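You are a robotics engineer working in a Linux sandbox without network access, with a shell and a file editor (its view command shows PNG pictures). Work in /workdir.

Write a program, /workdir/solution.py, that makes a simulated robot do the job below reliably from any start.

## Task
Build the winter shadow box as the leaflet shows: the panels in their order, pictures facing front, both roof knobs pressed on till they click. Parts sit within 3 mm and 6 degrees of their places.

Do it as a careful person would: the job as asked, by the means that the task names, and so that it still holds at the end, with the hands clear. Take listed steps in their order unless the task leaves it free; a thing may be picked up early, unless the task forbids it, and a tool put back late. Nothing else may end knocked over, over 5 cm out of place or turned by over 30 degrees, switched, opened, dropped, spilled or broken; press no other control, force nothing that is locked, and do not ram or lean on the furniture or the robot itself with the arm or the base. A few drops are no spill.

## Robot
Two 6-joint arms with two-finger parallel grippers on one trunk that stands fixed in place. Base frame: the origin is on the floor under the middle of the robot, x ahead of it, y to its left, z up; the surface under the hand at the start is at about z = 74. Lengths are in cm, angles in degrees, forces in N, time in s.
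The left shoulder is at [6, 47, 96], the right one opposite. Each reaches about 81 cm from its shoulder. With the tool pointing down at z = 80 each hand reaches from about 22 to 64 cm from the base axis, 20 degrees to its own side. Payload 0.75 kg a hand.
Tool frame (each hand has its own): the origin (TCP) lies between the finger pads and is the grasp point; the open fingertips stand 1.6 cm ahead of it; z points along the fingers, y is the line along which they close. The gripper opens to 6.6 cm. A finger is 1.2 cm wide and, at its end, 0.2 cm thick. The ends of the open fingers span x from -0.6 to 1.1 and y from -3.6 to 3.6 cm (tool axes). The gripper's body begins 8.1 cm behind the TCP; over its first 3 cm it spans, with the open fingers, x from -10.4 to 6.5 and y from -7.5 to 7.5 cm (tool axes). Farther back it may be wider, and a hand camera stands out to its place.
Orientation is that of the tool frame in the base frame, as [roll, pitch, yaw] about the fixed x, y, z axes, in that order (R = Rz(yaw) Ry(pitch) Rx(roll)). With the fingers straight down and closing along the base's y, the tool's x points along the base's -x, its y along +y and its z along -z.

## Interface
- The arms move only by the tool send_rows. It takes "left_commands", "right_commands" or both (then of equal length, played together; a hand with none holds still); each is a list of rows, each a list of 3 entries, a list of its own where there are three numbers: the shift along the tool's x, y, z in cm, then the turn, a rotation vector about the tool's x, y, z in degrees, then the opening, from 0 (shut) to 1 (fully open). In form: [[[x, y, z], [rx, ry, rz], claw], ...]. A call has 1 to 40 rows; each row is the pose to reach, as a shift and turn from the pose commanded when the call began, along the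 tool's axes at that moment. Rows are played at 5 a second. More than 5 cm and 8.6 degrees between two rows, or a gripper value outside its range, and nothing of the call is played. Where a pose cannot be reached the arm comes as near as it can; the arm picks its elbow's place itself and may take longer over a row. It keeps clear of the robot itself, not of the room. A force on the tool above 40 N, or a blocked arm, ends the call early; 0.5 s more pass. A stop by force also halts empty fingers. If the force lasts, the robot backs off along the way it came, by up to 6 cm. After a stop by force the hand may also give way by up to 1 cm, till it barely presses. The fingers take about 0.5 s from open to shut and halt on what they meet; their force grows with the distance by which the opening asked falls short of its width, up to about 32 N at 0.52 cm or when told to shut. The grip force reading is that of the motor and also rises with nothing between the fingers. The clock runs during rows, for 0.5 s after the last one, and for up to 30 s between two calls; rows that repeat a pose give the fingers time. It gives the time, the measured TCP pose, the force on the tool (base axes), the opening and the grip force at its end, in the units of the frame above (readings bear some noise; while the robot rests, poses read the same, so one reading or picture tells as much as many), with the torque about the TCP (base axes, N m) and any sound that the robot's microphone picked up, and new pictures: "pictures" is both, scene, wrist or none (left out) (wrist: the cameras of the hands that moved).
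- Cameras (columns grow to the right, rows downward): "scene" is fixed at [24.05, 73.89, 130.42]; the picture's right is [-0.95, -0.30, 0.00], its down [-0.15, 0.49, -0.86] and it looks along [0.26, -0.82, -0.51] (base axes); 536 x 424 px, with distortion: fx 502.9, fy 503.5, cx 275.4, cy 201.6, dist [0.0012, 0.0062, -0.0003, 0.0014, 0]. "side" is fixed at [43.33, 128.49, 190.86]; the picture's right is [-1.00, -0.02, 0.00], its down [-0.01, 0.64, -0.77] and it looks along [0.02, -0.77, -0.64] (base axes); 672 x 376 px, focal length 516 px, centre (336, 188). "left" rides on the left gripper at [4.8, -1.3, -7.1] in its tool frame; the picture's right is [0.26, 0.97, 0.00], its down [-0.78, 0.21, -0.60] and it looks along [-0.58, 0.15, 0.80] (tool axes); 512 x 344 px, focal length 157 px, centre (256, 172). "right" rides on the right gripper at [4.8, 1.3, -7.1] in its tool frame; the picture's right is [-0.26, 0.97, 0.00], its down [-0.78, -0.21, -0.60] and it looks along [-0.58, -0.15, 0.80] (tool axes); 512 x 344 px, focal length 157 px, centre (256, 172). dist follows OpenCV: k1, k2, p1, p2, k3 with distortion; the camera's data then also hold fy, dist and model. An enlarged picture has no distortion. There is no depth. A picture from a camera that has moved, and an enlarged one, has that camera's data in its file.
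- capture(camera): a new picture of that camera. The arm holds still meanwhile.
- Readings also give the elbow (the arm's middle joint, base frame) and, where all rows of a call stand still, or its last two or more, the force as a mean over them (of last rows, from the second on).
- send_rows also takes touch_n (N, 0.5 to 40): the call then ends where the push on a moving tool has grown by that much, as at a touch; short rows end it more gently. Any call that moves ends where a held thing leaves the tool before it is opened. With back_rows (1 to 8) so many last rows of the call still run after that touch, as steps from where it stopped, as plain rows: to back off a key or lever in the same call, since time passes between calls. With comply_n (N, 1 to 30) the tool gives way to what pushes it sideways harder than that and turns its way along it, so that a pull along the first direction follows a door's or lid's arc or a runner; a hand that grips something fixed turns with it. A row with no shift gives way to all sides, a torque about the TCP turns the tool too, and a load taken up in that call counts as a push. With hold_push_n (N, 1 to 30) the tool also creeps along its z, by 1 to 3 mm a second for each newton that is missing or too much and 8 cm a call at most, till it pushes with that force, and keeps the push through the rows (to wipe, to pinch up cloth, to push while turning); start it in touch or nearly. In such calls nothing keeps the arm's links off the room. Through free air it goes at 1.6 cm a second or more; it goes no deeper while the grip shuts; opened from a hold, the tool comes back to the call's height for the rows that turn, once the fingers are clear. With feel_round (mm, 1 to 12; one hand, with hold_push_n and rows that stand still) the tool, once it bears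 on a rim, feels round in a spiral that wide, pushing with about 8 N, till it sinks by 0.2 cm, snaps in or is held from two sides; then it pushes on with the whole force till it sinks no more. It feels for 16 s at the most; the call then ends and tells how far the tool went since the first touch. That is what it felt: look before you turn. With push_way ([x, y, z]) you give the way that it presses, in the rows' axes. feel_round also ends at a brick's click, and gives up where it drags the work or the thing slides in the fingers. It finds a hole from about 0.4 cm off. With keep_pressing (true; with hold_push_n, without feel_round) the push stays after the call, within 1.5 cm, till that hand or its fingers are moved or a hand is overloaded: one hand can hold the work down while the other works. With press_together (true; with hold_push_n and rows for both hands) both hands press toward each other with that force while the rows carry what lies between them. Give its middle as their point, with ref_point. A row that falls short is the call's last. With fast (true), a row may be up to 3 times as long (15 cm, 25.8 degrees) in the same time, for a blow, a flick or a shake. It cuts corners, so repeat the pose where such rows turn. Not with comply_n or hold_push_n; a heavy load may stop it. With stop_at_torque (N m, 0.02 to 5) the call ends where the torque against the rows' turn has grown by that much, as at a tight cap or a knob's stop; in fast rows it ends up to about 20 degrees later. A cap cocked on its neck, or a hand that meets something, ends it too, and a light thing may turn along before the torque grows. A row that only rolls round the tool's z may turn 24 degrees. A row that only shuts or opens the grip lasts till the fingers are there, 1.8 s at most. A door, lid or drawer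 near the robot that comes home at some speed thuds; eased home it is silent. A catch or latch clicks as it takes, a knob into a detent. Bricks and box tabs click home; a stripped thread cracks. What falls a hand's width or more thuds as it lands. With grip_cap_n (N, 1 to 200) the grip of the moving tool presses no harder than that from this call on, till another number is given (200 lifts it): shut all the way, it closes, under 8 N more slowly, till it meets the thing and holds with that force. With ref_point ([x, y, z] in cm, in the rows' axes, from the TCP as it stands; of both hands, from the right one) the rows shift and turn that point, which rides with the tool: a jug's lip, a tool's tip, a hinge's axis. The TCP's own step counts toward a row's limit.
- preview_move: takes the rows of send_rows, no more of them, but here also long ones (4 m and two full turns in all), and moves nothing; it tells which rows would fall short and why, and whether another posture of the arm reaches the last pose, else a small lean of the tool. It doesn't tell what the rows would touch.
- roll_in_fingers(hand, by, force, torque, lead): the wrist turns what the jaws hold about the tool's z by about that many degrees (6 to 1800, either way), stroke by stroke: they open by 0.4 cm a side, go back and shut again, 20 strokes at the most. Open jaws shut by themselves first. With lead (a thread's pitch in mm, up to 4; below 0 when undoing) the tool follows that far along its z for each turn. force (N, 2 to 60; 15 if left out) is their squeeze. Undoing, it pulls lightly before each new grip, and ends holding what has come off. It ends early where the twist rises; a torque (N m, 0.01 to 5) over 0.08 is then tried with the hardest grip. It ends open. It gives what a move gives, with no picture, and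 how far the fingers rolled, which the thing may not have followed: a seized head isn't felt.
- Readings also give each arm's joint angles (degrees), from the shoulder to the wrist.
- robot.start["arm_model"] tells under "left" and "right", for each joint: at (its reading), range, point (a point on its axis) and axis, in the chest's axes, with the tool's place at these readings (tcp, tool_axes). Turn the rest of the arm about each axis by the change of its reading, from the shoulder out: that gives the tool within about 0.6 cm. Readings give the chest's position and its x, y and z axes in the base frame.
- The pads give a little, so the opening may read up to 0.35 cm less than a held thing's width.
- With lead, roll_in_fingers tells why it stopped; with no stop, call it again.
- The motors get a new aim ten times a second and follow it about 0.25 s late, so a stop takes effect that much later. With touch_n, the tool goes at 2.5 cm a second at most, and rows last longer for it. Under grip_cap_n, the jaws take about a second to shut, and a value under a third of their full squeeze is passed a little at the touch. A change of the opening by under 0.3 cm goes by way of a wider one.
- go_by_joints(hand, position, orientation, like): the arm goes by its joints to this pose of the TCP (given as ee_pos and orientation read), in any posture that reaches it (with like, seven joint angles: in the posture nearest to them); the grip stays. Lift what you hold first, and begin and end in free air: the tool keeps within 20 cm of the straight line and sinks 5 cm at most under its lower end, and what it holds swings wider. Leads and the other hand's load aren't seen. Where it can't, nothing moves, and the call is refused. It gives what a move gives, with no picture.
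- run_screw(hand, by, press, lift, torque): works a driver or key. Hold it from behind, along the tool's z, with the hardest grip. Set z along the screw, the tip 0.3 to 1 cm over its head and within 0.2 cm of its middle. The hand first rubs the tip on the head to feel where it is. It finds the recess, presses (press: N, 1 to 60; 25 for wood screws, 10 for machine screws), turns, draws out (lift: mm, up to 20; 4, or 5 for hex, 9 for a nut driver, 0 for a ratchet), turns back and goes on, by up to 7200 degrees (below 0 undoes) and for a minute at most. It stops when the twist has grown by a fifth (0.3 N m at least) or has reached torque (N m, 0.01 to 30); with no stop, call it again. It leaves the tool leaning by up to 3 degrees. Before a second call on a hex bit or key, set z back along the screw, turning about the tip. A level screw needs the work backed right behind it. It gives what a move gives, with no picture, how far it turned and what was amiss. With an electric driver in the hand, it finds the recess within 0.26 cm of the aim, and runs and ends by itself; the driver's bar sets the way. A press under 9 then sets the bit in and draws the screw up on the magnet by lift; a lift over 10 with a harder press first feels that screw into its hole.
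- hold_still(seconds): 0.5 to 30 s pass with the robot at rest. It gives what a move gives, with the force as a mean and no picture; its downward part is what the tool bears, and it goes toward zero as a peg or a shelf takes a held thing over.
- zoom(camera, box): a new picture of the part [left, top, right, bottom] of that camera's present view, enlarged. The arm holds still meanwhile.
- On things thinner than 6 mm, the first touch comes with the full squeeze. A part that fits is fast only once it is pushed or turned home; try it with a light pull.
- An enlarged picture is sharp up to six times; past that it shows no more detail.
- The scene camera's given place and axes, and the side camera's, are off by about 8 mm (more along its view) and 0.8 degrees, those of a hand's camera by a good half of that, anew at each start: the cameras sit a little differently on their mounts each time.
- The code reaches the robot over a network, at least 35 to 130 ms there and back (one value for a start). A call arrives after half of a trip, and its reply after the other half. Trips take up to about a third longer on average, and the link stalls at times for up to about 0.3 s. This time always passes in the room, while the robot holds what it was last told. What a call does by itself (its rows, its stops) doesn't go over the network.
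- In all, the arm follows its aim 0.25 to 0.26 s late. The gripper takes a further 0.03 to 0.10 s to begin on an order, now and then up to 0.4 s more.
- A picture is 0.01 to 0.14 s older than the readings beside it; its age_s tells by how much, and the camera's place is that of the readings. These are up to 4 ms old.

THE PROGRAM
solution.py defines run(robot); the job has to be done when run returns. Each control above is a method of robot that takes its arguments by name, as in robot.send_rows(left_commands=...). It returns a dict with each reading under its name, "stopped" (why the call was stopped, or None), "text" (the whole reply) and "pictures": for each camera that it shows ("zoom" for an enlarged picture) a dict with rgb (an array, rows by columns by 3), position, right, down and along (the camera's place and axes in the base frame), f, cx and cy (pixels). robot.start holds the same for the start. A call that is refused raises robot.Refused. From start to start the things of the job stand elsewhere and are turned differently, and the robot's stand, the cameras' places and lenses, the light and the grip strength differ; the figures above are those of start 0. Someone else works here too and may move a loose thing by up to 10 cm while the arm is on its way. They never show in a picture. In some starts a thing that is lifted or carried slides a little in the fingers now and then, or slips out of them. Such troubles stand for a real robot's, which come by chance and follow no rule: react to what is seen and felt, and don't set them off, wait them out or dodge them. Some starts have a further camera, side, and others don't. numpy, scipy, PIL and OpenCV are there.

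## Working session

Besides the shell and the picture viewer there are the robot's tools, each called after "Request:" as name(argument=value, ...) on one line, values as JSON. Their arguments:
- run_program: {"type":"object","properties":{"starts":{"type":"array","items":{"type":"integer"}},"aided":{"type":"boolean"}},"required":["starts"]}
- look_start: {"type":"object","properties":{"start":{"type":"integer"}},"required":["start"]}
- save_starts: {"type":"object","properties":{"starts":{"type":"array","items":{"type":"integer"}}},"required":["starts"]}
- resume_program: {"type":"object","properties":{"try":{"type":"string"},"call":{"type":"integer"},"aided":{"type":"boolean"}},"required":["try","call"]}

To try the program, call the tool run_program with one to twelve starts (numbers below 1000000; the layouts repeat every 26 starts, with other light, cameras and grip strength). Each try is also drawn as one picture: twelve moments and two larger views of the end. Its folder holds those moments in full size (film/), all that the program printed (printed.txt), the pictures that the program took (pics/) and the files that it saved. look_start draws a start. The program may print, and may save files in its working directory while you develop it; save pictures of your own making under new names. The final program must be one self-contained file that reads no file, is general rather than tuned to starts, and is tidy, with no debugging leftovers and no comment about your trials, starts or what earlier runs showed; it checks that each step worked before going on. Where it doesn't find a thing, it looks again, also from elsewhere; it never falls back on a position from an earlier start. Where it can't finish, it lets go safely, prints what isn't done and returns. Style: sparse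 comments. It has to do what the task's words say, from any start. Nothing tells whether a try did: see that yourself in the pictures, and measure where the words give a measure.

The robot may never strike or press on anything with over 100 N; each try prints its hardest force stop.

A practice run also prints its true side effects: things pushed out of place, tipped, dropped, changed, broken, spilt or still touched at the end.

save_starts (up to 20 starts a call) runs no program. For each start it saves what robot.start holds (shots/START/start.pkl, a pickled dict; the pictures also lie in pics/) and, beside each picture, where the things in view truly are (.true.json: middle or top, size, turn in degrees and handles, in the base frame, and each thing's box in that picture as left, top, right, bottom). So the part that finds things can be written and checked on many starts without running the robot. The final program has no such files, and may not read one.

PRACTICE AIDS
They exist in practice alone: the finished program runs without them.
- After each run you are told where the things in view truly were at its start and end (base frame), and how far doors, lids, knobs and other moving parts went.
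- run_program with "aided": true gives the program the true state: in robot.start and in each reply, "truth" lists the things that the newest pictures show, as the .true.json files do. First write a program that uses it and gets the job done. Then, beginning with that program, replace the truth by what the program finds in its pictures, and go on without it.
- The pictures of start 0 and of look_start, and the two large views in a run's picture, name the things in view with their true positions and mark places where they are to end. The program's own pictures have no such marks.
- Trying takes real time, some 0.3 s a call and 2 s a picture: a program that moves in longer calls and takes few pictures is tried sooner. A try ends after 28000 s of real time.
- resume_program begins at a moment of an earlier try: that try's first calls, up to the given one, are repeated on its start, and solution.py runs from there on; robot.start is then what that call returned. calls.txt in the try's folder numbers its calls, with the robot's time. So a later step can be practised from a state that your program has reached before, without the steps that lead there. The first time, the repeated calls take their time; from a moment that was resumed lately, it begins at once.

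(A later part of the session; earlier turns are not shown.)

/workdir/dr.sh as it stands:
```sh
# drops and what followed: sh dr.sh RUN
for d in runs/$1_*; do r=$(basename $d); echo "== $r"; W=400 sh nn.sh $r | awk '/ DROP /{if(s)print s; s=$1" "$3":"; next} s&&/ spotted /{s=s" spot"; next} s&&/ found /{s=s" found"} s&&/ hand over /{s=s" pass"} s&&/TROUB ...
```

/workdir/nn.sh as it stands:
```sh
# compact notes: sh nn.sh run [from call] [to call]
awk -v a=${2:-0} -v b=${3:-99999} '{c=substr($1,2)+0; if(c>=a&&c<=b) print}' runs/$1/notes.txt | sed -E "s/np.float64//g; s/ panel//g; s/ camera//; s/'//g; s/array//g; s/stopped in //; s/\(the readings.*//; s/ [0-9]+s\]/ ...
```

Request:
run_program(starts=[302,304,305,306,308,309,310,311,313,317,318,320], aided=true)

```text
start 302: the program ran to its end; ended at 440 s after 200 calls; force stops 0; side effects: none; picture: runs/027_start302/film.png
truly, at the start (base frame, cm): grooved frame middle [45.3, -11.4, 81.1], turned 99.0 degrees; arch panel middle [64.7, 10.2, 79.6], turned -90.0 degrees; snowman panel middle [71.3, -24.2, 79.6], turned -90.0 degrees; fir panel middle [50.5, 10.2, 79.6], turned -90.0 degrees; cottage panel middle [57.5, -24.2, 79.6], turned -90.0 degrees; tower panel middle [71.5, 10.2, 79.6], turned -90.0 degrees; mountain panel middle [64.5, -24.2, 79.6], turned -90.0 degrees; sky panel middle [57.3, 10.2, 79.6], turned -90.0 degrees; roof board middle [64.8, -44.8, 75.7], turned -80.0 degrees; battery tea light middle [55.2, 34.0, 75.8], turned 120.0 degrees; battery tea light middle [47.9, 32.6, 76.2], turned -122.0 degrees; roof knob middle [50.0, -26.0, 75.6], turned 90.0 degrees; roof knob middle [50.0, -34.0, 75.6], turned 90.0 degrees; slotted kit board middle [60.5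, -7.0, 75.1], turned -90.0 degrees
truly, at the end (base frame, cm): grooved frame middle [30.6, 0.2, 80.7], turned -88.0 degrees; arch panel middle [64.9, 10.2, 79.6], turned -90.0 degrees; snowman panel middle [71.4, -24.2, 79.6], turned -90.0 degrees; fir panel middle [31.9, 30.4, 74.1], turned 136.0 degrees; cottage panel middle [57.5, -24.2, 79.6], turned -90.0 degrees; tower panel middle [71.6, 10.2, 79.6], turned -90.0 degrees; mountain panel middle [64.5, -24.2, 79.6], turned -90.0 degrees; sky panel middle [59.2, 10.3, 76.3], turned -90.0 degrees; roof board middle [64.8, -44.8, 75.7], turned -80.0 degrees; battery tea light middle [37.2, -3.6, 77.6], turned -45.0 degrees; battery tea light middle [37.0, 4.3, 77.6], turned 30.0 degrees; roof knob middle [50.0, -26.0, 75.6], turned 90.0 degrees; roof knob middle [50.0, -34.0, 75.6], turned 90.0 degrees
FAILED sky panel the sky panel is not to be seen at the frame
cpu 119 wall 821

start 304: the program ran to its end; ended at 1253 s after 513 calls; force stops 5, the hardest at 40 N; side effects: shadow firs is still touched; picture: runs/027_start304/film.png
truly, at the start (base frame, cm): grooved frame middle [37.2, -6.1, 81.1], turned 82.0 degrees; arch panel middle [59.7, 15.2, 79.6], turned -90.0 degrees; snowman panel middle [66.3, -19.2, 79.6], turned -90.0 degrees; fir panel middle [45.5, 15.2, 79.6], turned -90.0 degrees; cottage panel middle [52.5, -19.2, 79.6], turned -90.0 degrees; tower panel middle [66.5, 15.2, 79.6], turned -90.0 degrees; mountain panel middle [59.5, -19.2, 79.6], turned -90.0 degrees; sky panel middle [52.3, 15.2, 79.6], turned -90.0 degrees; roof board middle [70.8, -34.9, 75.7], turned 169.0 degrees; battery tea light middle [58.9, 30.4, 76.4], turned 16.0 degrees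; battery tea light middle [50.4, 37.8, 76.2], turned 138.0 degrees; roof knob middle [45.0, -21.0, 75.6], turned 90.0 degrees; roof knob middle [45.0, -29.0, 75.6], turned 90.0 degrees; slotted kit board middle [55.5, -2.0, 75.1], turned -90.0 degrees; folded blue t-shirt middle [59.7, 75.0, 77.1], turned -89.0 degrees; folded blue t-shirt middle [60.7, 75.4, 75.0], turned -91.0 degrees
truly, at the end (base frame, cm): grooved frame middle [29.8, -0.1, 80.7], turned -90.0 degrees; arch panel middle [58.5, 15.7, 79.6], turned -89.0 degrees; snowman panel middle [65.7, -18.6, 79.6], turned -89.0 degrees; fir panel middle [18.1, -5.1, 80.3], turned 0.0 degrees; cottage panel middle [27.2, -0.2, 80.8], turned -89.0 degrees; tower panel middle [29.0, -0.1, 80.8], turned -90.0 degrees; mountain panel middle [30.9, -0.1, 80.8], turned -90.0 degrees; sky panel middle [32.6, -0.2, 80.8], turned -90.0 degrees; roof board middle [70.5, -34.2, 75.7], turned 170.0 degrees; battery tea light middle [36.4, -4.1, 77.6], turned -87.0 degrees; battery tea light middle [36.3, 3.8, 77.6], turned 69.0 degrees; roof knob middle [44.4, -20.8, 75.6], turned 91.0 degrees; roof knob middle [44.6, -28.8, 75.6], turned 91.0 degrees
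FAILED fir panel the fir panel is not to be found
cpu 399 wall 2324

start 305: the program ran to its end; ended at 1466 s after 703 calls; force stops 0; side effects: none; picture: runs/027_start305/film.png
truly, at the start (base frame, cm): grooved frame middle [38.8, -4.6, 81.1], turned -71.0 degrees; arch panel middle [59.7, 15.2, 79.6], turned -90.0 degrees; snowman panel middle [66.3, -19.2, 79.6], turned -90.0 degrees; fir panel middle [45.5, 15.2, 79.6], turned -90.0 degrees; cottage panel middle [52.5, -19.2, 79.6], turned -90.0 degrees; tower panel middle [66.5, 15.2, 79.6], turned -90.0 degrees; mountain panel middle [59.5, -19.2, 79.6], turned -90.0 degrees; sky panel middle [52.3, 15.2, 79.6], turned -90.0 degrees; roof board middle [70.3, -37.3, 75.7], turned -3.0 degrees; battery tea light middle [39.2, 13.4, 76.2], turned -145.0 degrees; battery tea light middle [37.6, 26.6, 75.8], turned 57.0 degrees; roof knob middle [44.2, -20.0, 75.6], turned 39.0 degrees; roof knob middle [45.0, -29.0, 75.6], turned 90.0 degrees; slotted kit board middle [55.5, -2.0, 75.1], turned -90.0 degrees
truly, at the end (base frame, cm): grooved frame middle [30.4, 0.9, 80.7], turned -89.0 degrees; arch panel middle [22.4, 0.8, 80.8], turned -89.0 degrees; snowman panel middle [24.2, 0.7, 80.8], turned -89.0 degrees; fir panel middle [26.0, 0.8, 80.8], turned -89.0 degrees; cottage panel middle [27.8, 0.9, 80.8], turned -89.0 degrees; tower panel middle [35.1, 28.1, 74.5], turned -46.0 degrees; mountain panel middle [31.4, 1.0, 80.8], turned -89.0 degrees; sky panel middle [33.2, 1.0, 80.8], turned -89.0 degrees; roof board middle [27.9, 0.8, 87.0], turned 91.0 degrees; battery tea light middle [37.0, -3.0, 77.6], turned 103.0 degrees; battery tea light middle [36.8,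 4.9, 77.6], turned 176.0 degrees; roof knob middle [27.9, -6.3, 87.4], turned -79.0 degrees; roof knob middle [27.7, 7.9, 87.4], turned 22.0 degrees
FAILED tower panel the tower panel cannot be passed to the other hand
cpu 343 wall 2479

start 306: the program ran to its end; ended at 1286 s after 606 calls; force stops 0; side effects: none; picture: runs/027_start306/film.png
truly, at the start (base frame, cm): grooved frame middle [57.1, -2.0, 81.3], turned -90.0 degrees; arch panel middle [59.7, 15.2, 79.6], turned -90.0 degrees; snowman panel middle [66.3, -19.2, 79.6], turned -90.0 degrees; fir panel middle [45.5, 15.2, 79.6], turned -90.0 degrees; cottage panel middle [52.5, -19.2, 79.6], turned -90.0 degrees; tower panel middle [66.5, 15.2, 79.6], turned -90.0 degrees; mountain panel middle [59.5, -19.2, 79.6], turned -90.0 degrees; sky panel middle [52.3, 15.2, 79.6], turned -90.0 degrees; roof board middle [63.2, -40.3, 75.7], turned 115.0 degrees; battery tea light middle [37.1, 12.8, 75.8], turned 172.0 degrees; battery tea light middle [45.6, 37.5, 76.3], turned 174.0 degrees; roof knob middle [45.0, -21.0, 75.6], turned 90.0 degrees; roof knob middle [45.0, -29.0, 75.6], turned 90.0 degrees; slotted kit board middle [55.5, -2.0, 75.1], turned -90.0 degrees
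truly, at the end (base frame, cm): grooved frame middle [29.6, 0.1, 80.7], turned -89.0 degrees; arch panel middle [21.7, 0.1, 80.8], turned -89.0 degrees; snowman panel middle [23.4, 0.0, 80.8], turned -89.0 degrees; fir panel middle [25.3, 0.1, 80.8], turned -89.0 degrees; cottage panel middle [27.1, 0.0, 80.8], turned -89.0 degrees; tower panel middle [28.9, 0.0, 80.8], turned -89.0 degrees; mountain panel middle [30.6, 0.1, 80.8], turned -89.0 degrees; sky panel middle [32.4, 0.1, 80.8], turned -89.0 degrees; roof board middle [27.0, 0.0, 87.0], turned -90.0 degrees; battery tea light middle [36.2, -3.8, 77.6], turned 68.0 degrees; battery tea light middle [36.2, 4.2, 77.6], turned -50.0 degrees; roof knob middle [27.1, -7.0, 87.4], turned -104.0 degrees; roof knob middle [27.0, 7.2, 87.4], turned 153.0 degrees
cpu 275 wall 2220

start 308: the program ran to its end; ended at 1383 s after 651 calls; force stops 0; side effects: none; picture: runs/027_start308/film.png
truly, at the start (base frame, cm): grooved frame middle [37.6, -5.9, 81.1], turned 1.0 degrees; arch panel middle [59.7, 15.2, 79.6], turned -90.0 degrees; snowman panel middle [66.3, -19.2, 79.6], turned -90.0 degrees; fir panel middle [45.5, 15.2, 79.6], turned -90.0 degrees; cottage panel middle [52.5, -19.2, 79.6], turned -90.0 degrees; tower panel middle [66.5, 15.2, 79.6], turned -90.0 degrees; mountain panel middle [59.5, -19.2, 79.6], turned -90.0 degrees; sky panel middle [52.3, 15.2, 79.6], turned -90.0 degrees; roof board middle [63.6, -41.8, 75.7], turned -166.0 degrees; battery tea light middle [44.3, 28.6, 76.4], turned -42.0 degrees; battery tea light middle [65.3, 34.6, 76.4], turned -171.0 degrees; roof knob middle [45.0, -21.0, 75.6], turned 90.0 degrees; roof knob middle [45.0,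 -29.0, 75.6], turned 90.0 degrees; slotted kit board middle [55.5, -2.0, 75.1], turned -90.0 degrees
truly, at the end (base frame, cm): grooved frame middle [30.4, -0.5, 80.7], turned -90.0 degrees; arch panel middle [22.4, -0.5, 80.8], turned -90.0 degrees; snowman panel middle [43.6, -0.2, 76.3], turned -96.0 degrees; fir panel middle [26.0, -0.5, 80.8], turned -90.0 degrees; cottage panel middle [27.8, -0.6, 80.8], turned -90.0 degrees; tower panel middle [29.6, -0.6, 80.8], turned -90.0 degrees; mountain panel middle [31.4, -0.6, 80.8], turned -90.0 degrees; sky panel middle [33.2, -0.6, 80.8], turned -90.0 degrees; roof board middle [27.8, -0.6, 87.0], turned -91.0 degrees; battery tea light middle [36.8, 3.4, 77.6], turned -81.0 degrees; battery tea light middle [36.8, -4.6, 77.6], turned 99.0 degrees; roof knob middle [27.8, 6.6, 87.4], turned -31.0 degrees; roof knob middle [27.7, -7.6, 87.4], turned -31.0 degrees
FAILED snowman panel the snowman panel cannot be reached
cpu 325 wall 2417

start 309: the program ran to its end; ended at 1237 s after 614 calls; force stops 1, the hardest at 40 N; side effects: none; picture: runs/027_start309/film.png
truly, at the start (base frame, cm): grooved frame middle [39.2, -6.7, 81.1], turned 94.0 degrees; arch panel middle [64.0, 12.8, 79.6], turned -89.0 degrees; snowman panel middle [71.3, -21.5, 79.6], turned -89.0 degrees; fir panel middle [49.8, 12.5, 79.6], turned -89.0 degrees; cottage panel middle [57.5, -21.8, 79.6], turned -89.0 degrees; tower panel middle [70.8, 12.9, 79.6], turned -89.0 degrees; mountain panel middle [64.5, -21.6, 79.6], turned -89.0 degrees; sky panel middle [56.6, 12.6, 79.6], turned -89.0 degrees; roof board middle [57.2, -43.5, 75.7], turned 159.0 degrees; battery tea light middle [52.0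, 30.5, 76.4], turned 4.0 degrees; battery tea light middle [71.9, 29.5, 76.4], turned -24.0 degrees; roof knob middle [51.0, -22.5, 75.6], turned 178.0 degrees; roof knob middle [50.2, -31.7, 75.6], turned 91.0 degrees; folded blue t-shirt middle [64.7, 70.0, 77.1], turned -89.0 degrees; folded blue t-shirt middle [65.7, 70.4, 75.0], turned -91.0 degrees; slotted kit board middle [60.2, -4.5, 75.1], turned -89.0 degrees
truly, at the end (base frame, cm): grooved frame middle [31.1, 0.2, 80.7], turned -89.0 degrees; arch panel middle [23.0, 0.1, 80.8], turned -89.0 degrees; snowman panel middle [24.9, 0.0, 80.8], turned -89.0 degrees; fir panel middle [26.7, 0.1, 80.8], turned -89.0 degrees; cottage panel middle [28.5, 0.1, 80.8], turned -89.0 degrees; tower panel middle [30.3, 0.1, 80.8], turned -89.0 degrees; mountain panel middle [32.0, 0.1, 80.8], turned -89.0 degrees; sky panel middle [33.9, 0.2, 80.8], turned -89.0 degrees; roof board middle [28.4, 0.1, 87.0], turned 91.0 degrees; battery tea light middle [37.5, 4.2, 77.6], turned -47.0 degrees; battery tea light middle [37.7, -3.7, 77.6], turned 45.0 degrees; roof knob middle [28.6, -7.0, 87.4], turned -89.0 degrees; roof knob middle [28.4, 7.2, 87.4], turned -28.0 degrees
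cpu 237 wall 2092

start 310: the program ran to its end; ended at 1207 s after 585 calls; force stops 0; side effects: none; picture: runs/027_start310/film.png
truly, at the start (base frame, cm): grooved frame middle [37.7, -7.5, 81.1], turned -14.0 degrees; arch panel middle [59.8, 11.2, 79.6], turned -90.0 degrees; snowman panel middle [66.4, -23.2, 79.6], turned -90.0 degrees; fir panel middle [45.5, 11.2, 79.6], turned -90.0 degrees; cottage panel middle [52.6, -23.2, 79.6], turned -90.0 degrees; tower panel middle [66.5, 11.2, 79.6], turned -90.0 degrees; mountain panel middle [59.6, -23.2, 79.6], turned -90.0 degrees; sky panel middle [52.3, 11.2, 79.6], turned -90.0 degrees; roof board middle [62.6, -47.6, 75.6], turned -171.0 degrees; battery tea light middle [39.2, 15.6, 76.2], turned 109.0 degrees; battery tea light middle [58.3, 32.0, 76.4], turned 149.0 degrees; roof knob middle [45.1, -25.0, 75.6], turned 90.0 degrees; roof knob middle [45.1, -33.0, 75.6], turned 90.0 degrees; slotted kit board middle [55.6, -6.0, 75.1], turned -90.0 degrees
truly, at the end (base frame, cm): grooved frame middle [30.1, 0.0, 80.7], turned -89.0 degrees; arch panel middle [22.0, -0.1, 80.8], turned -89.0 degrees; snowman panel middle [23.9, -0.1, 80.8], turned -89.0 degrees; fir panel middle [25.7, 0.0, 80.8], turned -89.0 degrees; cottage panel middle [27.4, 0.0, 80.8], turned -89.0 degrees; tower panel middle [67.5, 9.1, 76.2], turned -85.0 degrees; mountain panel middle [31.1, 0.0, 80.8], turned -89.0 degrees; sky panel middle [32.9, 0.0, 80.8], turned -89.0 degrees; roof board middle [27.4, 0.0, 87.0], turned -89.0 degrees; battery tea light middle [36.5, 4.0, 77.6], turned 59.0 degrees; battery tea light middle [36.5, -3.9, 77.6], turned -153.0 degrees; roof knob middle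 [27.6, -7.1, 87.4], turned -38.0 degrees; roof knob middle [27.4, 7.1, 87.4], turned -16.0 degrees
FAILED tower panel the tower panel cannot be reached
cpu 273 wall 2118

start 311: the program ran to its end; ended at 1360 s after 653 calls; force stops 0; side effects: none; picture: runs/027_start311/film.png
truly, at the start (base frame, cm): grooved frame middle [47.8, -8.0, 81.3], turned 87.0 degrees; arch panel middle [59.9, 9.4, 79.6], turned -90.0 degrees; snowman panel middle [66.5, -25.0, 79.6], turned -90.0 degrees; fir panel middle [45.7, 9.4, 79.6], turned -90.0 degrees; cottage panel middle [52.7, -25.0, 79.6], turned -90.0 degrees; tower panel middle [66.7, 9.4, 79.6], turned -90.0 degrees; mountain panel middle [59.7, -25.0, 79.6], turned -90.0 degrees; sky panel middle [52.5, 9.4, 79.6], turned -90.0 degrees; roof board middle [69.9, -44.5, 75.7], turned 78.0 degrees; battery tea light middle [43.4, 25.9, 76.4], turned -114.0 degrees; battery tea light middle [57.6, 19.4, 76.4], turned -173.0 degrees; roof knob middle [44.8, -28.2, 75.6], turned -105.0 degrees; roof knob middle [45.2, -34.8, 75.6], turned 90.0 degrees; slotted kit board middle [55.7, -7.8, 75.1], turned -90.0 degrees
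truly, at the end (base frame, cm): grooved frame middle [30.0, 0.5, 80.7], turned -91.0 degrees; arch panel middle [22.0, 0.7, 80.8], turned -91.0 degrees; snowman panel middle [23.8, 0.7, 80.8], turned -91.0 degrees; fir panel middle [25.6, 0.6, 80.8], turned -91.0 degrees; cottage panel middle [27.3, 0.5, 80.8], turned -91.0 degrees; tower panel middle [29.2, 0.5, 80.8], turned -91.0 degrees; mountain panel middle [31.0, 0.4, 80.8], turned -91.0 degrees; sky panel middle [39.4, -13.4, 75.4], turned -99.0 degrees; roof board middle [27.3, 0.5, 87.0], turned 89.0 degrees; battery tea light middle [36.5, 4.4, 77.6], turned 100.0 degrees; battery tea light middle [36.5, -3.6, 77.6], turned 160.0 degrees; roof knob middle [27.5, 7.7, 87.4], turned -161.0 degrees; roof knob middle [27.3, -6.5, 87.4], turned 171.0 degrees
FAILED sky panel the sky panel is not where it was
cpu 281 wall 2357

start 313: the program ran to its end; ended at 852 s after 321 calls; force stops 0; side effects: none; picture: runs/027_start313/film.png
truly, at the start (base frame, cm): grooved frame middle [56.9, -2.4, 81.3], turned -90.0 degrees; arch panel middle [59.6, 14.8, 79.6], turned -90.0 degrees; snowman panel middle [66.0, -19.7, 79.6], turned -90.0 degrees; fir panel middle [45.4, 14.8, 79.6], turned -90.0 degrees; cottage panel middle [52.2, -19.6, 79.6], turned -90.0 degrees; tower panel middle [66.4, 14.7, 79.6], turned -90.0 degrees; mountain panel middle [59.2, -19.6, 79.6], turned -90.0 degrees; sky panel middle [52.2, 14.8, 79.6], turned -90.0 degrees; roof board middle [65.6, -42.6, 75.7], turned 162.0 degrees; battery tea light middle [35.6, -2.1, 75.8], turned -22.0 degrees; battery tea light middle [55.8, 31.0, 76.4], turned 60.0 degrees; roof knob middle [43.5, -20.5, 75.6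], turned 167.0 degrees; roof knob middle [42.7, -29.2, 75.6], turned 43.0 degrees; slotted kit board middle [55.3, -2.4, 75.1], turned -90.0 degrees
truly, at the end (base frame, cm): grooved frame middle [29.8, -0.2, 80.7], turned -90.0 degrees; arch panel middle [59.6, 14.8, 79.6], turned -90.0 degrees; snowman panel middle [66.0, -19.7, 79.6], turned -90.0 degrees; fir panel middle [45.6, 14.8, 79.6], turned -90.0 degrees; cottage panel middle [52.2, -19.6, 79.6], turned -90.0 degrees; tower panel middle [66.4, 14.7, 79.6], turned -90.0 degrees; mountain panel middle [59.2, -19.6, 79.6], turned -90.0 degrees; sky panel middle [52.2, 14.8, 79.6], turned -90.0 degrees; roof board middle [65.6, -42.6, 75.7], turned 162.0 degrees; battery tea light middle [31.1, -24.0, 75.8], turned -157.0 degrees; battery tea light middle [42.8, 2.1, 76.4], turned 107.0 degrees; roof knob middle [43.5, -20.5, 75.6], turned 167.0 degrees; roof knob middle [42.7, -29.2, 75.6], turned 43.0 degrees
FAILED tea light 1 the tea light is not to be found
cpu 274 wall 1445

start 317: the program ran to its end; ended at 644 s after 321 calls; force stops 0; side effects: none; picture: runs/027_start317/film.png
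truly, at the start (base frame, cm): grooved frame middle [49.8, -15.0, 81.3], turned 89.0 degrees; arch panel middle [59.8, 1.8, 79.6], turned -91.0 degrees; snowman panel middle [65.9, -32.7, 79.6], turned -91.0 degrees; fir panel middle [45.5, 2.0, 79.6], turned -91.0 degrees; cottage panel middle [52.1, -32.5, 79.6], turned -91.0 degrees; tower panel middle [66.5, 1.7, 79.6], turned -91.0 degrees; mountain panel middle [59.1, -32.6, 79.6], turned -91.0 degrees; sky panel middle [52.4, 1.9, 79.6], turned -91.0 degrees; roof board middle [56.0, -56.1, 75.6], turned 139.0 degrees; battery tea light middle [40.8, 17.8, 76.4], turned -60.0 degrees; battery tea light middle [68.6, -8.4, 76.4], turned 16.0 degrees; roof knob middle [45.8, -35.7, 75.6], turned -2.0 degrees; roof knob middle [43.7, -43.0, 75.6], turned 57.0 degrees; slotted kit board middle [55.3, -15.3, 75.1], turned -91.0 degrees
truly, at the end (base frame, cm): grooved frame middle [29.4, -0.4, 80.7], turned -92.0 degrees; arch panel middle [59.8, 1.8, 79.6], turned -91.0 degrees; snowman panel middle [65.9, -32.7, 79.6], turned -91.0 degrees; fir panel middle [45.5, 2.0, 79.6], turned -91.0 degrees; cottage panel middle [52.1, -32.5, 79.6], turned -91.0 degrees; tower panel middle [65.6, 0.8, 76.3], turned -73.0 degrees; mountain panel middle [30.4, -0.3, 80.8], turned -92.0 degrees; sky panel middle [32.1, -0.5, 80.8], turned -92.0 degrees; roof board middle [56.0, -56.1, 75.6], turned 139.0 degrees; battery tea light middle [36.0, 3.4, 77.6], turned 102.0 degrees; battery tea light middle [35.7, -4.7, 78.0], turned 90.0 degrees; roof knob middle [45.8, -35.7, 75.6], turned -2.0 degrees; roof knob middle [43.7, -43.0, 75.6], turned 57.0 degrees; slotted kit board middle [55.3, -15.3, 75.1], turned -91.0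 degrees
FAILED tea light 2 the tea light cannot be reached
FAILED tower panel the tower panel cannot be reached
cpu 104 wall 1097

start 318: the program ran to its end; ended at 1172 s after 598 calls; force stops 2, the hardest at 40 N; side effects: none; picture: runs/027_start318/film.png
truly, at the start (base frame, cm): grooved frame middle [56.9, 1.3, 81.3], turned -88.0 degrees; arch panel middle [59.1, 18.6, 79.6], turned -88.0 degrees; snowman panel middle [66.6, -15.6, 79.6], turned -88.0 degrees; fir panel middle [44.9, 18.2, 79.6], turned -88.0 degrees; cottage panel middle [52.8, -16.0, 79.6], turned -88.0 degrees; tower panel middle [65.9, 18.8, 79.6], turned -88.0 degrees; mountain panel middle [59.8, -15.8, 79.6], turned -88.0 degrees; sky panel middle [51.7, 18.4, 79.6], turned -88.0 degrees; roof board middle [59.0, -33.7, 75.7], turned 24.0 degrees; battery tea light middle [40.8, -0.4, 76.4], turned 23.0 degrees; battery tea light middle [38.9, 23.8, 76.3], turned -95.0 degrees; roof knob middle [45.4, -18.0, 75.6], turned 92.0 degrees; roof knob middle [45.6, -26.0, 75.6], turned 92.0 degrees; slotted kit board middle [55.3, 1.3, 75.1], turned -88.0 degrees
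truly, at the end (base frame, cm): grooved frame middle [29.9, -0.3, 80.7], turned -90.0 degrees; arch panel middle [22.0, -0.2, 80.8], turned -90.0 degrees; snowman panel middle [23.8, -0.2, 80.8], turned -90.0 degrees; fir panel middle [25.5, -0.2, 80.8], turned -90.0 degrees; cottage panel middle [27.4, -0.3, 80.8], turned -90.0 degrees; tower panel middle [29.2, -0.3, 80.8], turned -91.0 degrees; mountain panel middle [30.9, -0.4, 80.8], turned -90.0 degrees; sky panel middle [32.7, -0.2, 80.8], turned -90.0 degrees; roof board middle [27.3, -0.3, 87.0], turned -91.0 degrees; battery tea light middle [36.4, -4.2, 77.6], turned -141.0 degrees; battery tea light middle [36.4, 3.6, 77.6], turned 61.0 degrees; roof knob middle [27.3, -7.3, 87.4], turned -28.0 degrees; roof knob middle [27.4, 6.9, 87.4], turned -14.0 degrees
cpu 258 wall 2047

start 320: the program ran to its end; ended at 980 s after 435 calls; force stops 1, the hardest at 41 N; side effects: none; picture: runs/027_start320/film.png
truly, at the start (base frame, cm): grooved frame middle [38.4, -6.5, 81.1], turned 47.0 degrees; arch panel middle [59.7, 15.2, 79.6], turned -90.0 degrees; snowman panel middle [66.3, -19.2, 79.6], turned -90.0 degrees; fir panel middle [45.5, 15.2, 79.6], turned -90.0 degrees; cottage panel middle [52.5, -19.2, 79.6], turned -90.0 degrees; tower panel middle [66.5, 15.2, 79.6], turned -90.0 degrees; mountain panel middle [59.5, -19.2, 79.6], turned -90.0 degrees; sky panel middle [52.3, 15.2, 79.6], turned -90.0 degrees; roof board middle [66.4, -42.3, 75.7], turned -64.0 degrees; battery tea light middle [44.5, 26.7, 76.4], turned -169.0 degrees; battery tea light middle [66.2, 30.5, 76.4], turned -175.0 degrees; roof knob middle [45.0, -21.0, 75.6], turned 90.0 degrees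; roof knob middle [45.0, -29.0, 75.6], turned 90.0 degrees; slotted kit board middle [55.5, -2.0, 75.1], turned -90.0 degrees
truly, at the end (base frame, cm): grooved frame middle [30.2, -0.1, 80.7], turned -90.0 degrees; arch panel middle [59.8, 15.2, 79.6], turned -90.0 degrees; snowman panel middle [66.3, -19.2, 79.6], turned -90.0 degrees; fir panel middle [45.5, 15.2, 79.6], turned -90.0 degrees; cottage panel middle [36.1, -31.1, 74.6], turned -1.0 degrees; tower panel middle [66.5, 15.2, 79.6], turned -90.0 degrees; mountain panel middle [31.8, -30.7, 74.1], turned -1.0 degrees; sky panel middle [33.0, -0.1, 80.8], turned -90.0 degrees; roof board middle [66.4, -42.3, 75.7], turned -64.0 degrees; battery tea light middle [36.7, 3.8, 77.6], turned -176.0 degrees; battery tea light middle [36.7, -4.1, 77.6], turned 14.0 degrees; roof knob middle [45.0, -21.0, 75.6], turned 90.0 degrees; roof knob middle [45.0, -29.0, 75.6], turned 90.0 degrees
FAILED mountain panel the mountain panel does not slide down its groove
cpu 215 wall 1809
```

```bash
cd /workdir; sh dr.sh 027 | cut -c1-170
```

```text
== 027_start302
136 sky: spot [is not where it was] spot [is not to be seen at t] [is not to be seen at t] [is not to be seen at t] FAILED
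== 027_start304
84 tea: spot placed
142 tea: spot placed
202 sky: spot placed
256 mountain: spot pass placed
437 fir: [is not to be found] [is not to be found] [is not to be found] [is not to be found] FAILED
== 027_start305
93 tea: spot placed
179 sky: spot placed
279 tower: spot [cannot be passed to th] [cannot be passed to th] [cannot be passed to th] [cannot be passed to th] FAILED
502 knob: found [arm cannot reach] [is not where it was] found [is not to be seen at t] spot placed
== 027_start306
80 tea: spot placed
352 snowman: spot [have missed the snowma] spot placed
463 roof: spot placed
525 knob: spot placed
== 027_start308
71 tea: spot placed
164 sky: spot placed
254 tower: spot pass placed
322 cottage: spot pass placed
387 fir: spot placed
453 snowman: spot [have missed the snowma] spot [cannot be gripped as p] [cannot be reached] [cannot be reached] FAILED
561 knob: placed
610 knob: placed
== 027_start309
65 tea: spot placed
121 tea: spot placed
257 tower: spot pass placed
482 roof: spot placed
== 027_start310
114 tea: spot placed
175 sky: spot placed
272 tower: spot [cannot be reached] [cannot be reached] [cannot be reached] [cannot be reached] FAILED
325 fir: spot pass placed
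== 027_start311
67 tea: spot placed
126 tea: spot [is not to be seen at t] found placed
374 snowman: spot pass placed
483 roof: placed
539 knob: spot placed
596 knob: spot [is not where it was] spot placed
== 027_start313
83 tea: [is not to be found] [is not to be found] found [is not where it was] [is not to be found] FAILED
== 027_start317
310 tower: spot [cannot be reached] [cannot be reached] [cannot be reached] [cannot be reached] FAILED
== 027_start318
41 tea: found
91 tea: spot placed
285 cottage: spot placed
375 snowman: spot pass placed
480 roof: spot placed
== 027_start320
120 tea: spot placed
178 sky: spot pass placed
245 mountain: spot [is not to be seen at t] found [is not to be seen at t] found [does not enter its gro] [does not slide down it] FAILED
```

```bash
cd /workdir && W=200 sh nn.sh 027_start311 160 232 | grep -v -E "cand|  fit" | head -70
```

```text
 160 look left {tea light .75} MISSED frame 
 160 sink .28 -.28 3.75 | 36. -3.9 81.3 179 T 36.3 -3.7 81.1 160.0 1 | 29.8 .4 80.7 -90 T 30.1 .4 80.7 -90.0 0 
 162 align 0 .28 -.28 2.92 -> -.08 -.03 -.06 
 163 look right {frame .76 tea light .64} 
 164 look left {tea light .81} MISSED frame 
 164 sink -.09 -.25 .69 | 36.1 -3.6 78.3 179 T 36.3 -3.4 78.2 161.0 1 | 29.8 .4 80.7 -90 T 30.1 .4 80.7 -90.0 0 
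 174 align 4 -.09 -.25 -.14 -> .03 .05 -.02 
 175 press 0 -.08 -.07 -.25 -10.8 16.5 6. 3.52 
 176 press 0 -.06 -.08 -.26 -10.6 14.6 9.1 3.52 
 177 press 1 .01 -.05 -.28 -7.6 10.8 7. 3.52 
 178 press 2 .09 .12 -.7 -2.7 .8 8.6 3.52 
 179 press 2 .14 .05 -.75 -8.9 13.1 13.2 3.52 
 180 sunk .02 .18 .11 -4.8 9.1 6.2 
 181 look right {frame .69 tea light .65} 
 182 look left {frame .57 tea light .77} 
 182 sink .09 .03 .09 | 36.3 -3.6 77.7 180 T 36.6 -3.6 77.7 161.0 0 | 29.8 .5 80.7 -90 T 30.0 .5 80.7 -90.0 0 
 186 look right {frame .79 tea light .79} 
 187 look left {frame .76 tea light .9} 
 187 placed tea light -.03 .04 .09 -.5 -.34 0. | 36.4 -3.6 77.7 -180 T 36.6 -3.6 77.6 161.0 0 | 29.8 .5 80.7 -90 T 30.0 .5 80.7 -90.0 0 
 187 CHECKPOINT
 187 STEP the frames place
 187 CHECKPOINT
 187 STEP sky
 187 choose sky left .1 -2.76 0. 10.12 .57 -0. -.82 0 -28. -38. 65. -38. 49. -96. 
 190 look left {board .76 frame .73 tower .92 fir .85 arch .87 tea light .85} MISSED sky 
 191 look left {board .77 frame .78 tower .93 fir .91 arch .91 tea light .87} MISSED sky 
 191 TROUBLE the sky is not where it was
 194 fit board 54. -7.6 -90. 173. .88 526.8 
 194 fit board 51.6 26. -81. 152. .68 233.9 
 194 fit board 51.6 -38.8 -99. 172. .55 284.7 
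 194 fit board 61.2 -5.2 -93. 167. .27 358.1 
 194 fit board 58.8 30.8 -96. 151. .68 229.8 
 194 fit board 63.6 -41.2 -81. 184. .34 176.5 
 194 fit board 55.48 -7.7 -89.7 173. .88 527.7 
 194 found board | 55.5 -7.7 75.4 -90 T 55.7 -7.8 75.1 -90.0 0 
 194 look right {board .89 roof .75 mountain .89 tower .92 cottage .93 snowman .88 arch .73 knob .93} MISSED sky 
 194 choose sky left .1 -2.76 0. 10.12 .57 -0. -.82 0 -28. -38. 65. -38. 49. -96. 
 197 look left {board .81 frame .71 tower .97 fir .88 arch .92 tea light .83} MISSED sky 
 198 look left {board .8 frame .77 tower .97 fir .9 arch .94 tea light .89} MISSED sky 
 198 TROUBLE the sky is not where it was
 201 fit board 54. -7.6 -90. 173. .89 517.7 
 201 fit board 54. 26. -87. 148. .67 246.4 
 201 fit board 63.6 -41.2 -81. 183. .33 174.1 
 201 fit board 54. -41.2 -90. 172. .55 289.4 
 201 fit board 61.2 -5.2 -90. 220. .26 310.0 
 201 fit board 61.2 21.2 -99. 168. .21 214.7 
 201 fit board 55.48 -7.68 -89.67 173. .89 514.6 
 201 found board | 55.5 -7.7 75.4 -90 T 55.7 -7.8 75.1 -90.0 0 
 201 look right {board .88 roof .75 mountain .9 tower .91 cottage .94 snowman .87 arch .75 knob .95} MISSED sky 
 201 choose sky left .1 -2.76 0. 10.12 .57 -0. -.82 0 -28. -38. 66. -38. 49. -96. 
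 204 look left {board .78 frame .73 tower .97 fir .9 arch .92 tea light .85} MISSED sky 
 205 look left {board .79 frame .78 tower .95 fir .89 arch .94 tea light .85} MISSED sky 
 205 TROUBLE the sky is not where it was
 208 fit board 54. -7.6 -90. 173. .86 510.8 
 208 fit board 54. 26. -84. 152. .67 247.9 
 208 fit board 63.6 -41.2 -81. 185. .33 177.9 
 208 fit board 51.6 -38.8 -99. 172. .55 279.6 
 208 fit board 61.2 -5.2 -93. 165. .28 356.9 
 208 fit board 68.4 -5.2 -93. 215. .51 163.7 
 208 fit board 55.48 -7.7 -89.69 173. .86 510.8 
 208 found board | 55.5 -7.7 75.4 -90 T 55.7 -7.8 75.1 -90.0 0 
 208 look right {board .87 roof .75 mountain .91 tower .93 cottage .94 snowman .89 arch .8 knob .93} MISSED sky 
 208 choose sky left .1 -2.76 0. 10.12 .57 -0. -.82 0 -28. -38. 65. -38. 49. -96. 
 211 look left {board .8 frame .72 tower .89 fir .9 arch .94 tea light .84} MISSED sky 
 212 look left {board .79 frame .78 tower .93 fir .91 arch .95 tea light .88} MISSED sky 
 212 TROUBLE the sky is not where it was
 215 fit board 54. -7.6 -90. 172. .87 521.5 
 215 fit board 51.6 26. -81. 149. .68 239.1 
 215 fit board 63.6 -41.2 -81. 183. .33 172.0 
 215 fit board 54. -41.2 -93. 174. .54 289.1 
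```

```bash
cd /workdir && W=200 sh nn.sh 027_start317 | grep -n -E "STEP tea light 2" ; W=200 sh nn.sh 027_start317 | awk '/STEP tea light 2/{f=1} f{print} /FAILED/{if(f)exit}' | grep -v -E "cand|  fit" | head -70
```

```text
182: 94 STEP tea light 2
 94 STEP tea light 2
 94 choose tea light right 15.7 -.73 -.87 2.38 .55 .65 -.53 0 27. -12. 43. 79. 18. -89. 
 97 look right {board .72 tower .76 tea light .73} 
 99 look right {board .8 tower .72 tea light .68} 
 104 reach tea light -.1 -.09 -.18 
 105 gap 3.51 -.66 .09 1.84 33.3
 106 rise 2.4 .1 .09 2.51 13. 7.7 -12.3 3.51
 107 watch 35 35 34
 109 look left {frame .93 tea light .83} 
 110 look right {frame .75 tea light .56} 
 110 sink -.75 .42 4.12 | 35.8 -3.2 81.7 76 T 36.3 -3.5 81.6 91.0 3 | 28.9 0. 80.7 -90 T 29.7 .0 80.7 -89.0 0 
 112 align 0 -.75 .42 3.29 -> -.26 .24 .21 
 113 look left {frame .94 tea light .81} 
 114 look right {frame .8 tea light .65} 
 114 sink -.25 .41 .99 | 35.8 -3.7 78.6 76 T 36.3 -4.0 78.4 91.0 1 | 28.9 0. 80.7 -90 T 29.7 .0 80.7 -89.0 0 
 122 align 3 -.25 .41 .16 -> -.04 0. -.03 
 123 press 0 .1 .15 -.02 -11.2 -8.2 9.5 3.51 
 124 press 1 .13 .15 -.05 7.8 6.3 8.6 3.51 
 125 press 2 .11 .14 -.12 13.1 9.9 9.4 3.51 
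 126 press 3 .08 .1 -.12 10.3 9.7 11.6 3.51 
 127 sunk -.08 .08 .75 -2.2 -.2 6.3 
 128 look left {frame .94 tea light .86} 
 129 look right {frame .82 tea light .59} 
 129 sink -.07 .14 .71 | 35.6 -3.9 78.3 74 T 36.1 -4.2 78.1 90.0 0 | 28.9 -0. 80.7 -90 T 29.7 .0 80.7 -89.0 0 
 135 align 2 -.07 .14 -.12 -> -.05 .07 .01 
 136 press 0 .1 .06 .02 -2.6 -2.5 5.4 3.51 
 137 press 1 .11 .03 -.02 6.3 5.1 8.6 3.51 
 138 press 2 .12 .04 -.05 6.6 5.5 11. 3.51 
 139 press 3 .1 .03 -.07 12. 8.1 12.3 3.51 
 140 sunk -.03 .1 .78 3.2 3.1 5.5 
 141 look left {frame .95 tea light .81} 
 142 look right {frame .81 tea light .54} 
 142 sink .02 .22 .71 | 35.7 -4. 78.3 74 T 36.1 -4.3 78.1 90.0 0 | 29. -0. 80.7 -90 T 29.7 .0 80.7 -89.0 0 
 152 align 4 .02 .22 -.12 -> -.03 .11 -.01 
 153 press 0 .14 .06 -.02 -7.7 -6. 7.7 3.51 
 154 press 1 .19 .08 -.08 12. 6.6 8.2 3.51 
 155 press 2 .17 .05 -.1 7.6 4.6 11.1 3.51 
 156 press 3 .09 -.02 -.11 8.8 8.3 12.4 3.51 
 157 sunk .03 .09 .76 1.9 3.3 5.4 
 158 look left {frame .94 tea light .84} 
 159 look right {frame .79 tea light .59} 
 159 sink .04 .19 .7 | 35.7 -4. 78.3 74 T 36.1 -4.3 78.1 90.0 0 | 28.9 -0. 80.7 -90 T 29.7 .0 80.7 -89.0 0 
 165 align 2 .04 .19 -.13 -> -.03 -.05 .01 
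 166 press 0 .05 .06 0. -11.2 -7.4 11.3 3.51 
 167 press 1 .08 .07 -.03 4.8 5.5 9.4 3.51 
 168 press 2 .09 .07 -.04 6.5 5.4 11.1 3.51 
 169 press 3 .09 .05 -.03 -1.7 1.7 17.1 3.51 
 170 sunk -.05 .07 .81 -2.2 1.4 6.9 
 171 look left {frame .95 tea light .85} 
 172 look right {frame .82 tea light .53} 
 172 sink .04 .21 .7 | 35.7 -4. 78.3 74 T 36.1 -4.3 78.1 91.0 0 | 28.9 -0. 80.7 -90 T 29.7 .0 80.7 -89.0 0 
 174 align 0 .04 .21 -.13 -> .03 .02 .01 
 175 press 0 .11 .07 .03 -9.8 -6.7 11.7 3.51 
 176 press 1 .13 .07 .02 6.7 4.3 10.5 3.51 
 177 press 2 .14 .07 -.01 9.1 6.5 12.3 3.51 
 178 press 3 .14 .04 -.04 7.4 5.6 14.6 3.51 
 179 sunk -.03 .14 .8 -8.9 -4.5 9.8 
 180 look left {frame .94 tea light .84} 
 181 look right {frame .81 tea light .58} 
 181 sink .03 .26 .69 | 35.7 -4. 78.3 74 T 36.2 -4.3 78.1 91.0 0 | 28.9 -0. 80.7 -90 T 29.7 .0 80.7 -89.0 0 
 187 align 2 .03 .26 -.14 -> -.03 .06 .02 
 188 press 0 .1 .06 .02 -10.8 -6.7 10.1 3.51 
 189 press 1 .11 .05 -.01 5.2 4.2 8.3 3.51 
 190 press 2 .11 .05 -.02 10.8 6.5 11.3 3.51 
 191 press 3 .11 .02 -.05 11.7 8.5 13.6 3.51 
 192 sunk -.02 .11 .81 7.6 4.8 5.7 
 193 look left {frame .95 tea light .86} 
 194 look right {frame .79 tea light .51} 
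 194 sink .02 .18 .72 | 35.7 -4. 78.3 74 T 36.1 -4.3 78.2 91.0 0 | 28.9 -0. 80.7 -90 T 29.7 .0 80.7 -89.0 0 
 198 align 1 .02 .18 -.11 -> .03 -.01 .06 
```

```bash
cd /workdir && W=200 sh nn.sh 027_start317 198 262 | grep -v -E "cand|  fit| press " | head -50; python3 - <<'E'
import cv2,numpy as np
d='runs/027_start317/'
ims=[cv2.imread(d+'o%04d.jpg'%c) for c in (113,114,141,142)]
h=min(i.shape[0] for i in ims); print([i.shape for i in ims])
cv2.imwrite('/tmp/p.png',np.vstack([np.hstack(ims[:2]),np.hstack(ims[2:])]))
E
```

```text
 198 align 1 .02 .18 -.11 -> .03 -.01 .06 
 203 sunk -.05 .08 .8 .5 1.1 7.8 
 204 look left {frame .95 tea light .84} 
 205 look right {frame .77 tea light .59} 
 205 sink .09 .24 .73 | 35.8 -4.1 78.3 74 T 36.1 -4.3 78.2 91.0 0 | 29. -0. 80.7 -90 T 29.7 .0 80.7 -89.0 0 
 211 align 2 .09 .24 -.1 -> -.07 .01 .03 
 215 sunk -.06 .09 .85 3.1 2.5 7.5 
 216 look left {frame .94 tea light .85} 
 217 look right {frame .79 tea light .53} 
 217 sink -.03 .19 .74 | 35.7 -4. 78.3 74 T 36.1 -4.3 78.2 91.0 1 | 29. -0. 80.7 -90 T 29.7 .0 80.7 -89.0 0 
 221 align 1 -.03 .19 -.09 -> -.02 .03 .07 
 225 sunk -.01 .12 .86 1.6 4. 7.7 
 225 TROUBLE the tea light does not go down into its place
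 226 rise 1.1 -.09 -.33 .63 10.9 9. -10.9 3.51
 227 rise 1.1 -.19 -.31 1.28 8.8 4.4 -9. 3.51
 227 TROUBLE the tea light cannot be reached
 227 TROUBLE the tea light cannot be reached
 227 TROUBLE the tea light cannot be reached
 227 TROUBLE the tea light cannot be reached
 227 FAILED tea light 2 the tea light cannot be reached
 232 CHECKPOINT
 232 STEP the frames place
 232 CHECKPOINT
 232 STEP sky
 232 choose sky left .1 -2.76 0. 10.12 .57 -0. -.82 0 -34. -30. 51. -36. 51. -103. 
 234 look left {board .88 sky .72 tower .91 fir .94 arch .93} MISSED tea light frame 
 236 look left {board .89 sky .79 tower .97 fir .95 arch .94} MISSED tea light frame 
 238 reach sky -.06 -.13 .02 
 239 gap .16 -15.36 11.04 2.52 32.6
 240 rise 3.2 .03 -0. 3.14 -3.6 2.1 -8.1 .16
 240 use .09999999999999998
 241 watch 40 30 25
 243 look right {frame .83 sky .85 tea light .71} 
 244 look left {frame .81 sky .87} 
 244 feet -.52 .53 4.19 -.58 1.13 5.29 -1.15 -.01 9.13 | 32.2 .7 95.6 -89 T 33.0 .3 95.7 -89.0 5 
 246 align 0 -.72 .53 3.64 -.73 1.13 3.63 -.72 .74 3.63 -> .12 -.05 .14 .12 -.13 .15 .12 -.07 .15 
 247 look right {frame .82 sky .87 tea light .75} 
 248 look left {frame .79 sky .84} 
 248 feet .07 -.09 .67 .02 -.11 1.73 -1.17 -0. 9.14 | 31.4 .1 92. -92 T 32.1 -.3 92.1 -92.0 5 
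 250 align 0 -.13 -.09 .12 -.13 -.11 .07 -.1 -.07 .1 -> .12 .08 .04 .11 .12 .09 .07 .06 .06 
 251 enter .13 -.03 -0. .12 -.02 .01 .11 -.02 0. .4 -1.1 3. 
 252 enter -.07 -.07 -.09 -.08 -.06 -.07 -.09 -.08 -.08 -9.4 11.9 -1.6 
 253 look right {frame .79 sky .78 tea light .78} 
 254 look left {frame .83 sky .79} 
 254 feet -.28 -.02 -2.56 -.29 -.01 -2.24 -1.21 .01 9.23 | 31.4 .1 88.5 -92 T 32.2 -.3 88.6 -92.0 2 
 255 down 2.0 .06 -.06 .02 2.4 .6 7.5 
 256 look right {frame .8 sky .69 tea light .68} 
 257 look left {frame .9 sky .83} 
 257 down -.29 .03 .1 | 31.4 -.1 81. -93 T 32.2 -.5 81.1 -92.0 0 
 261 look right {frame .83 sky .63 tea light .71} 
[(344, 512, 3), (344, 512, 3), (344, 512, 3), (344, 512, 3)]
```

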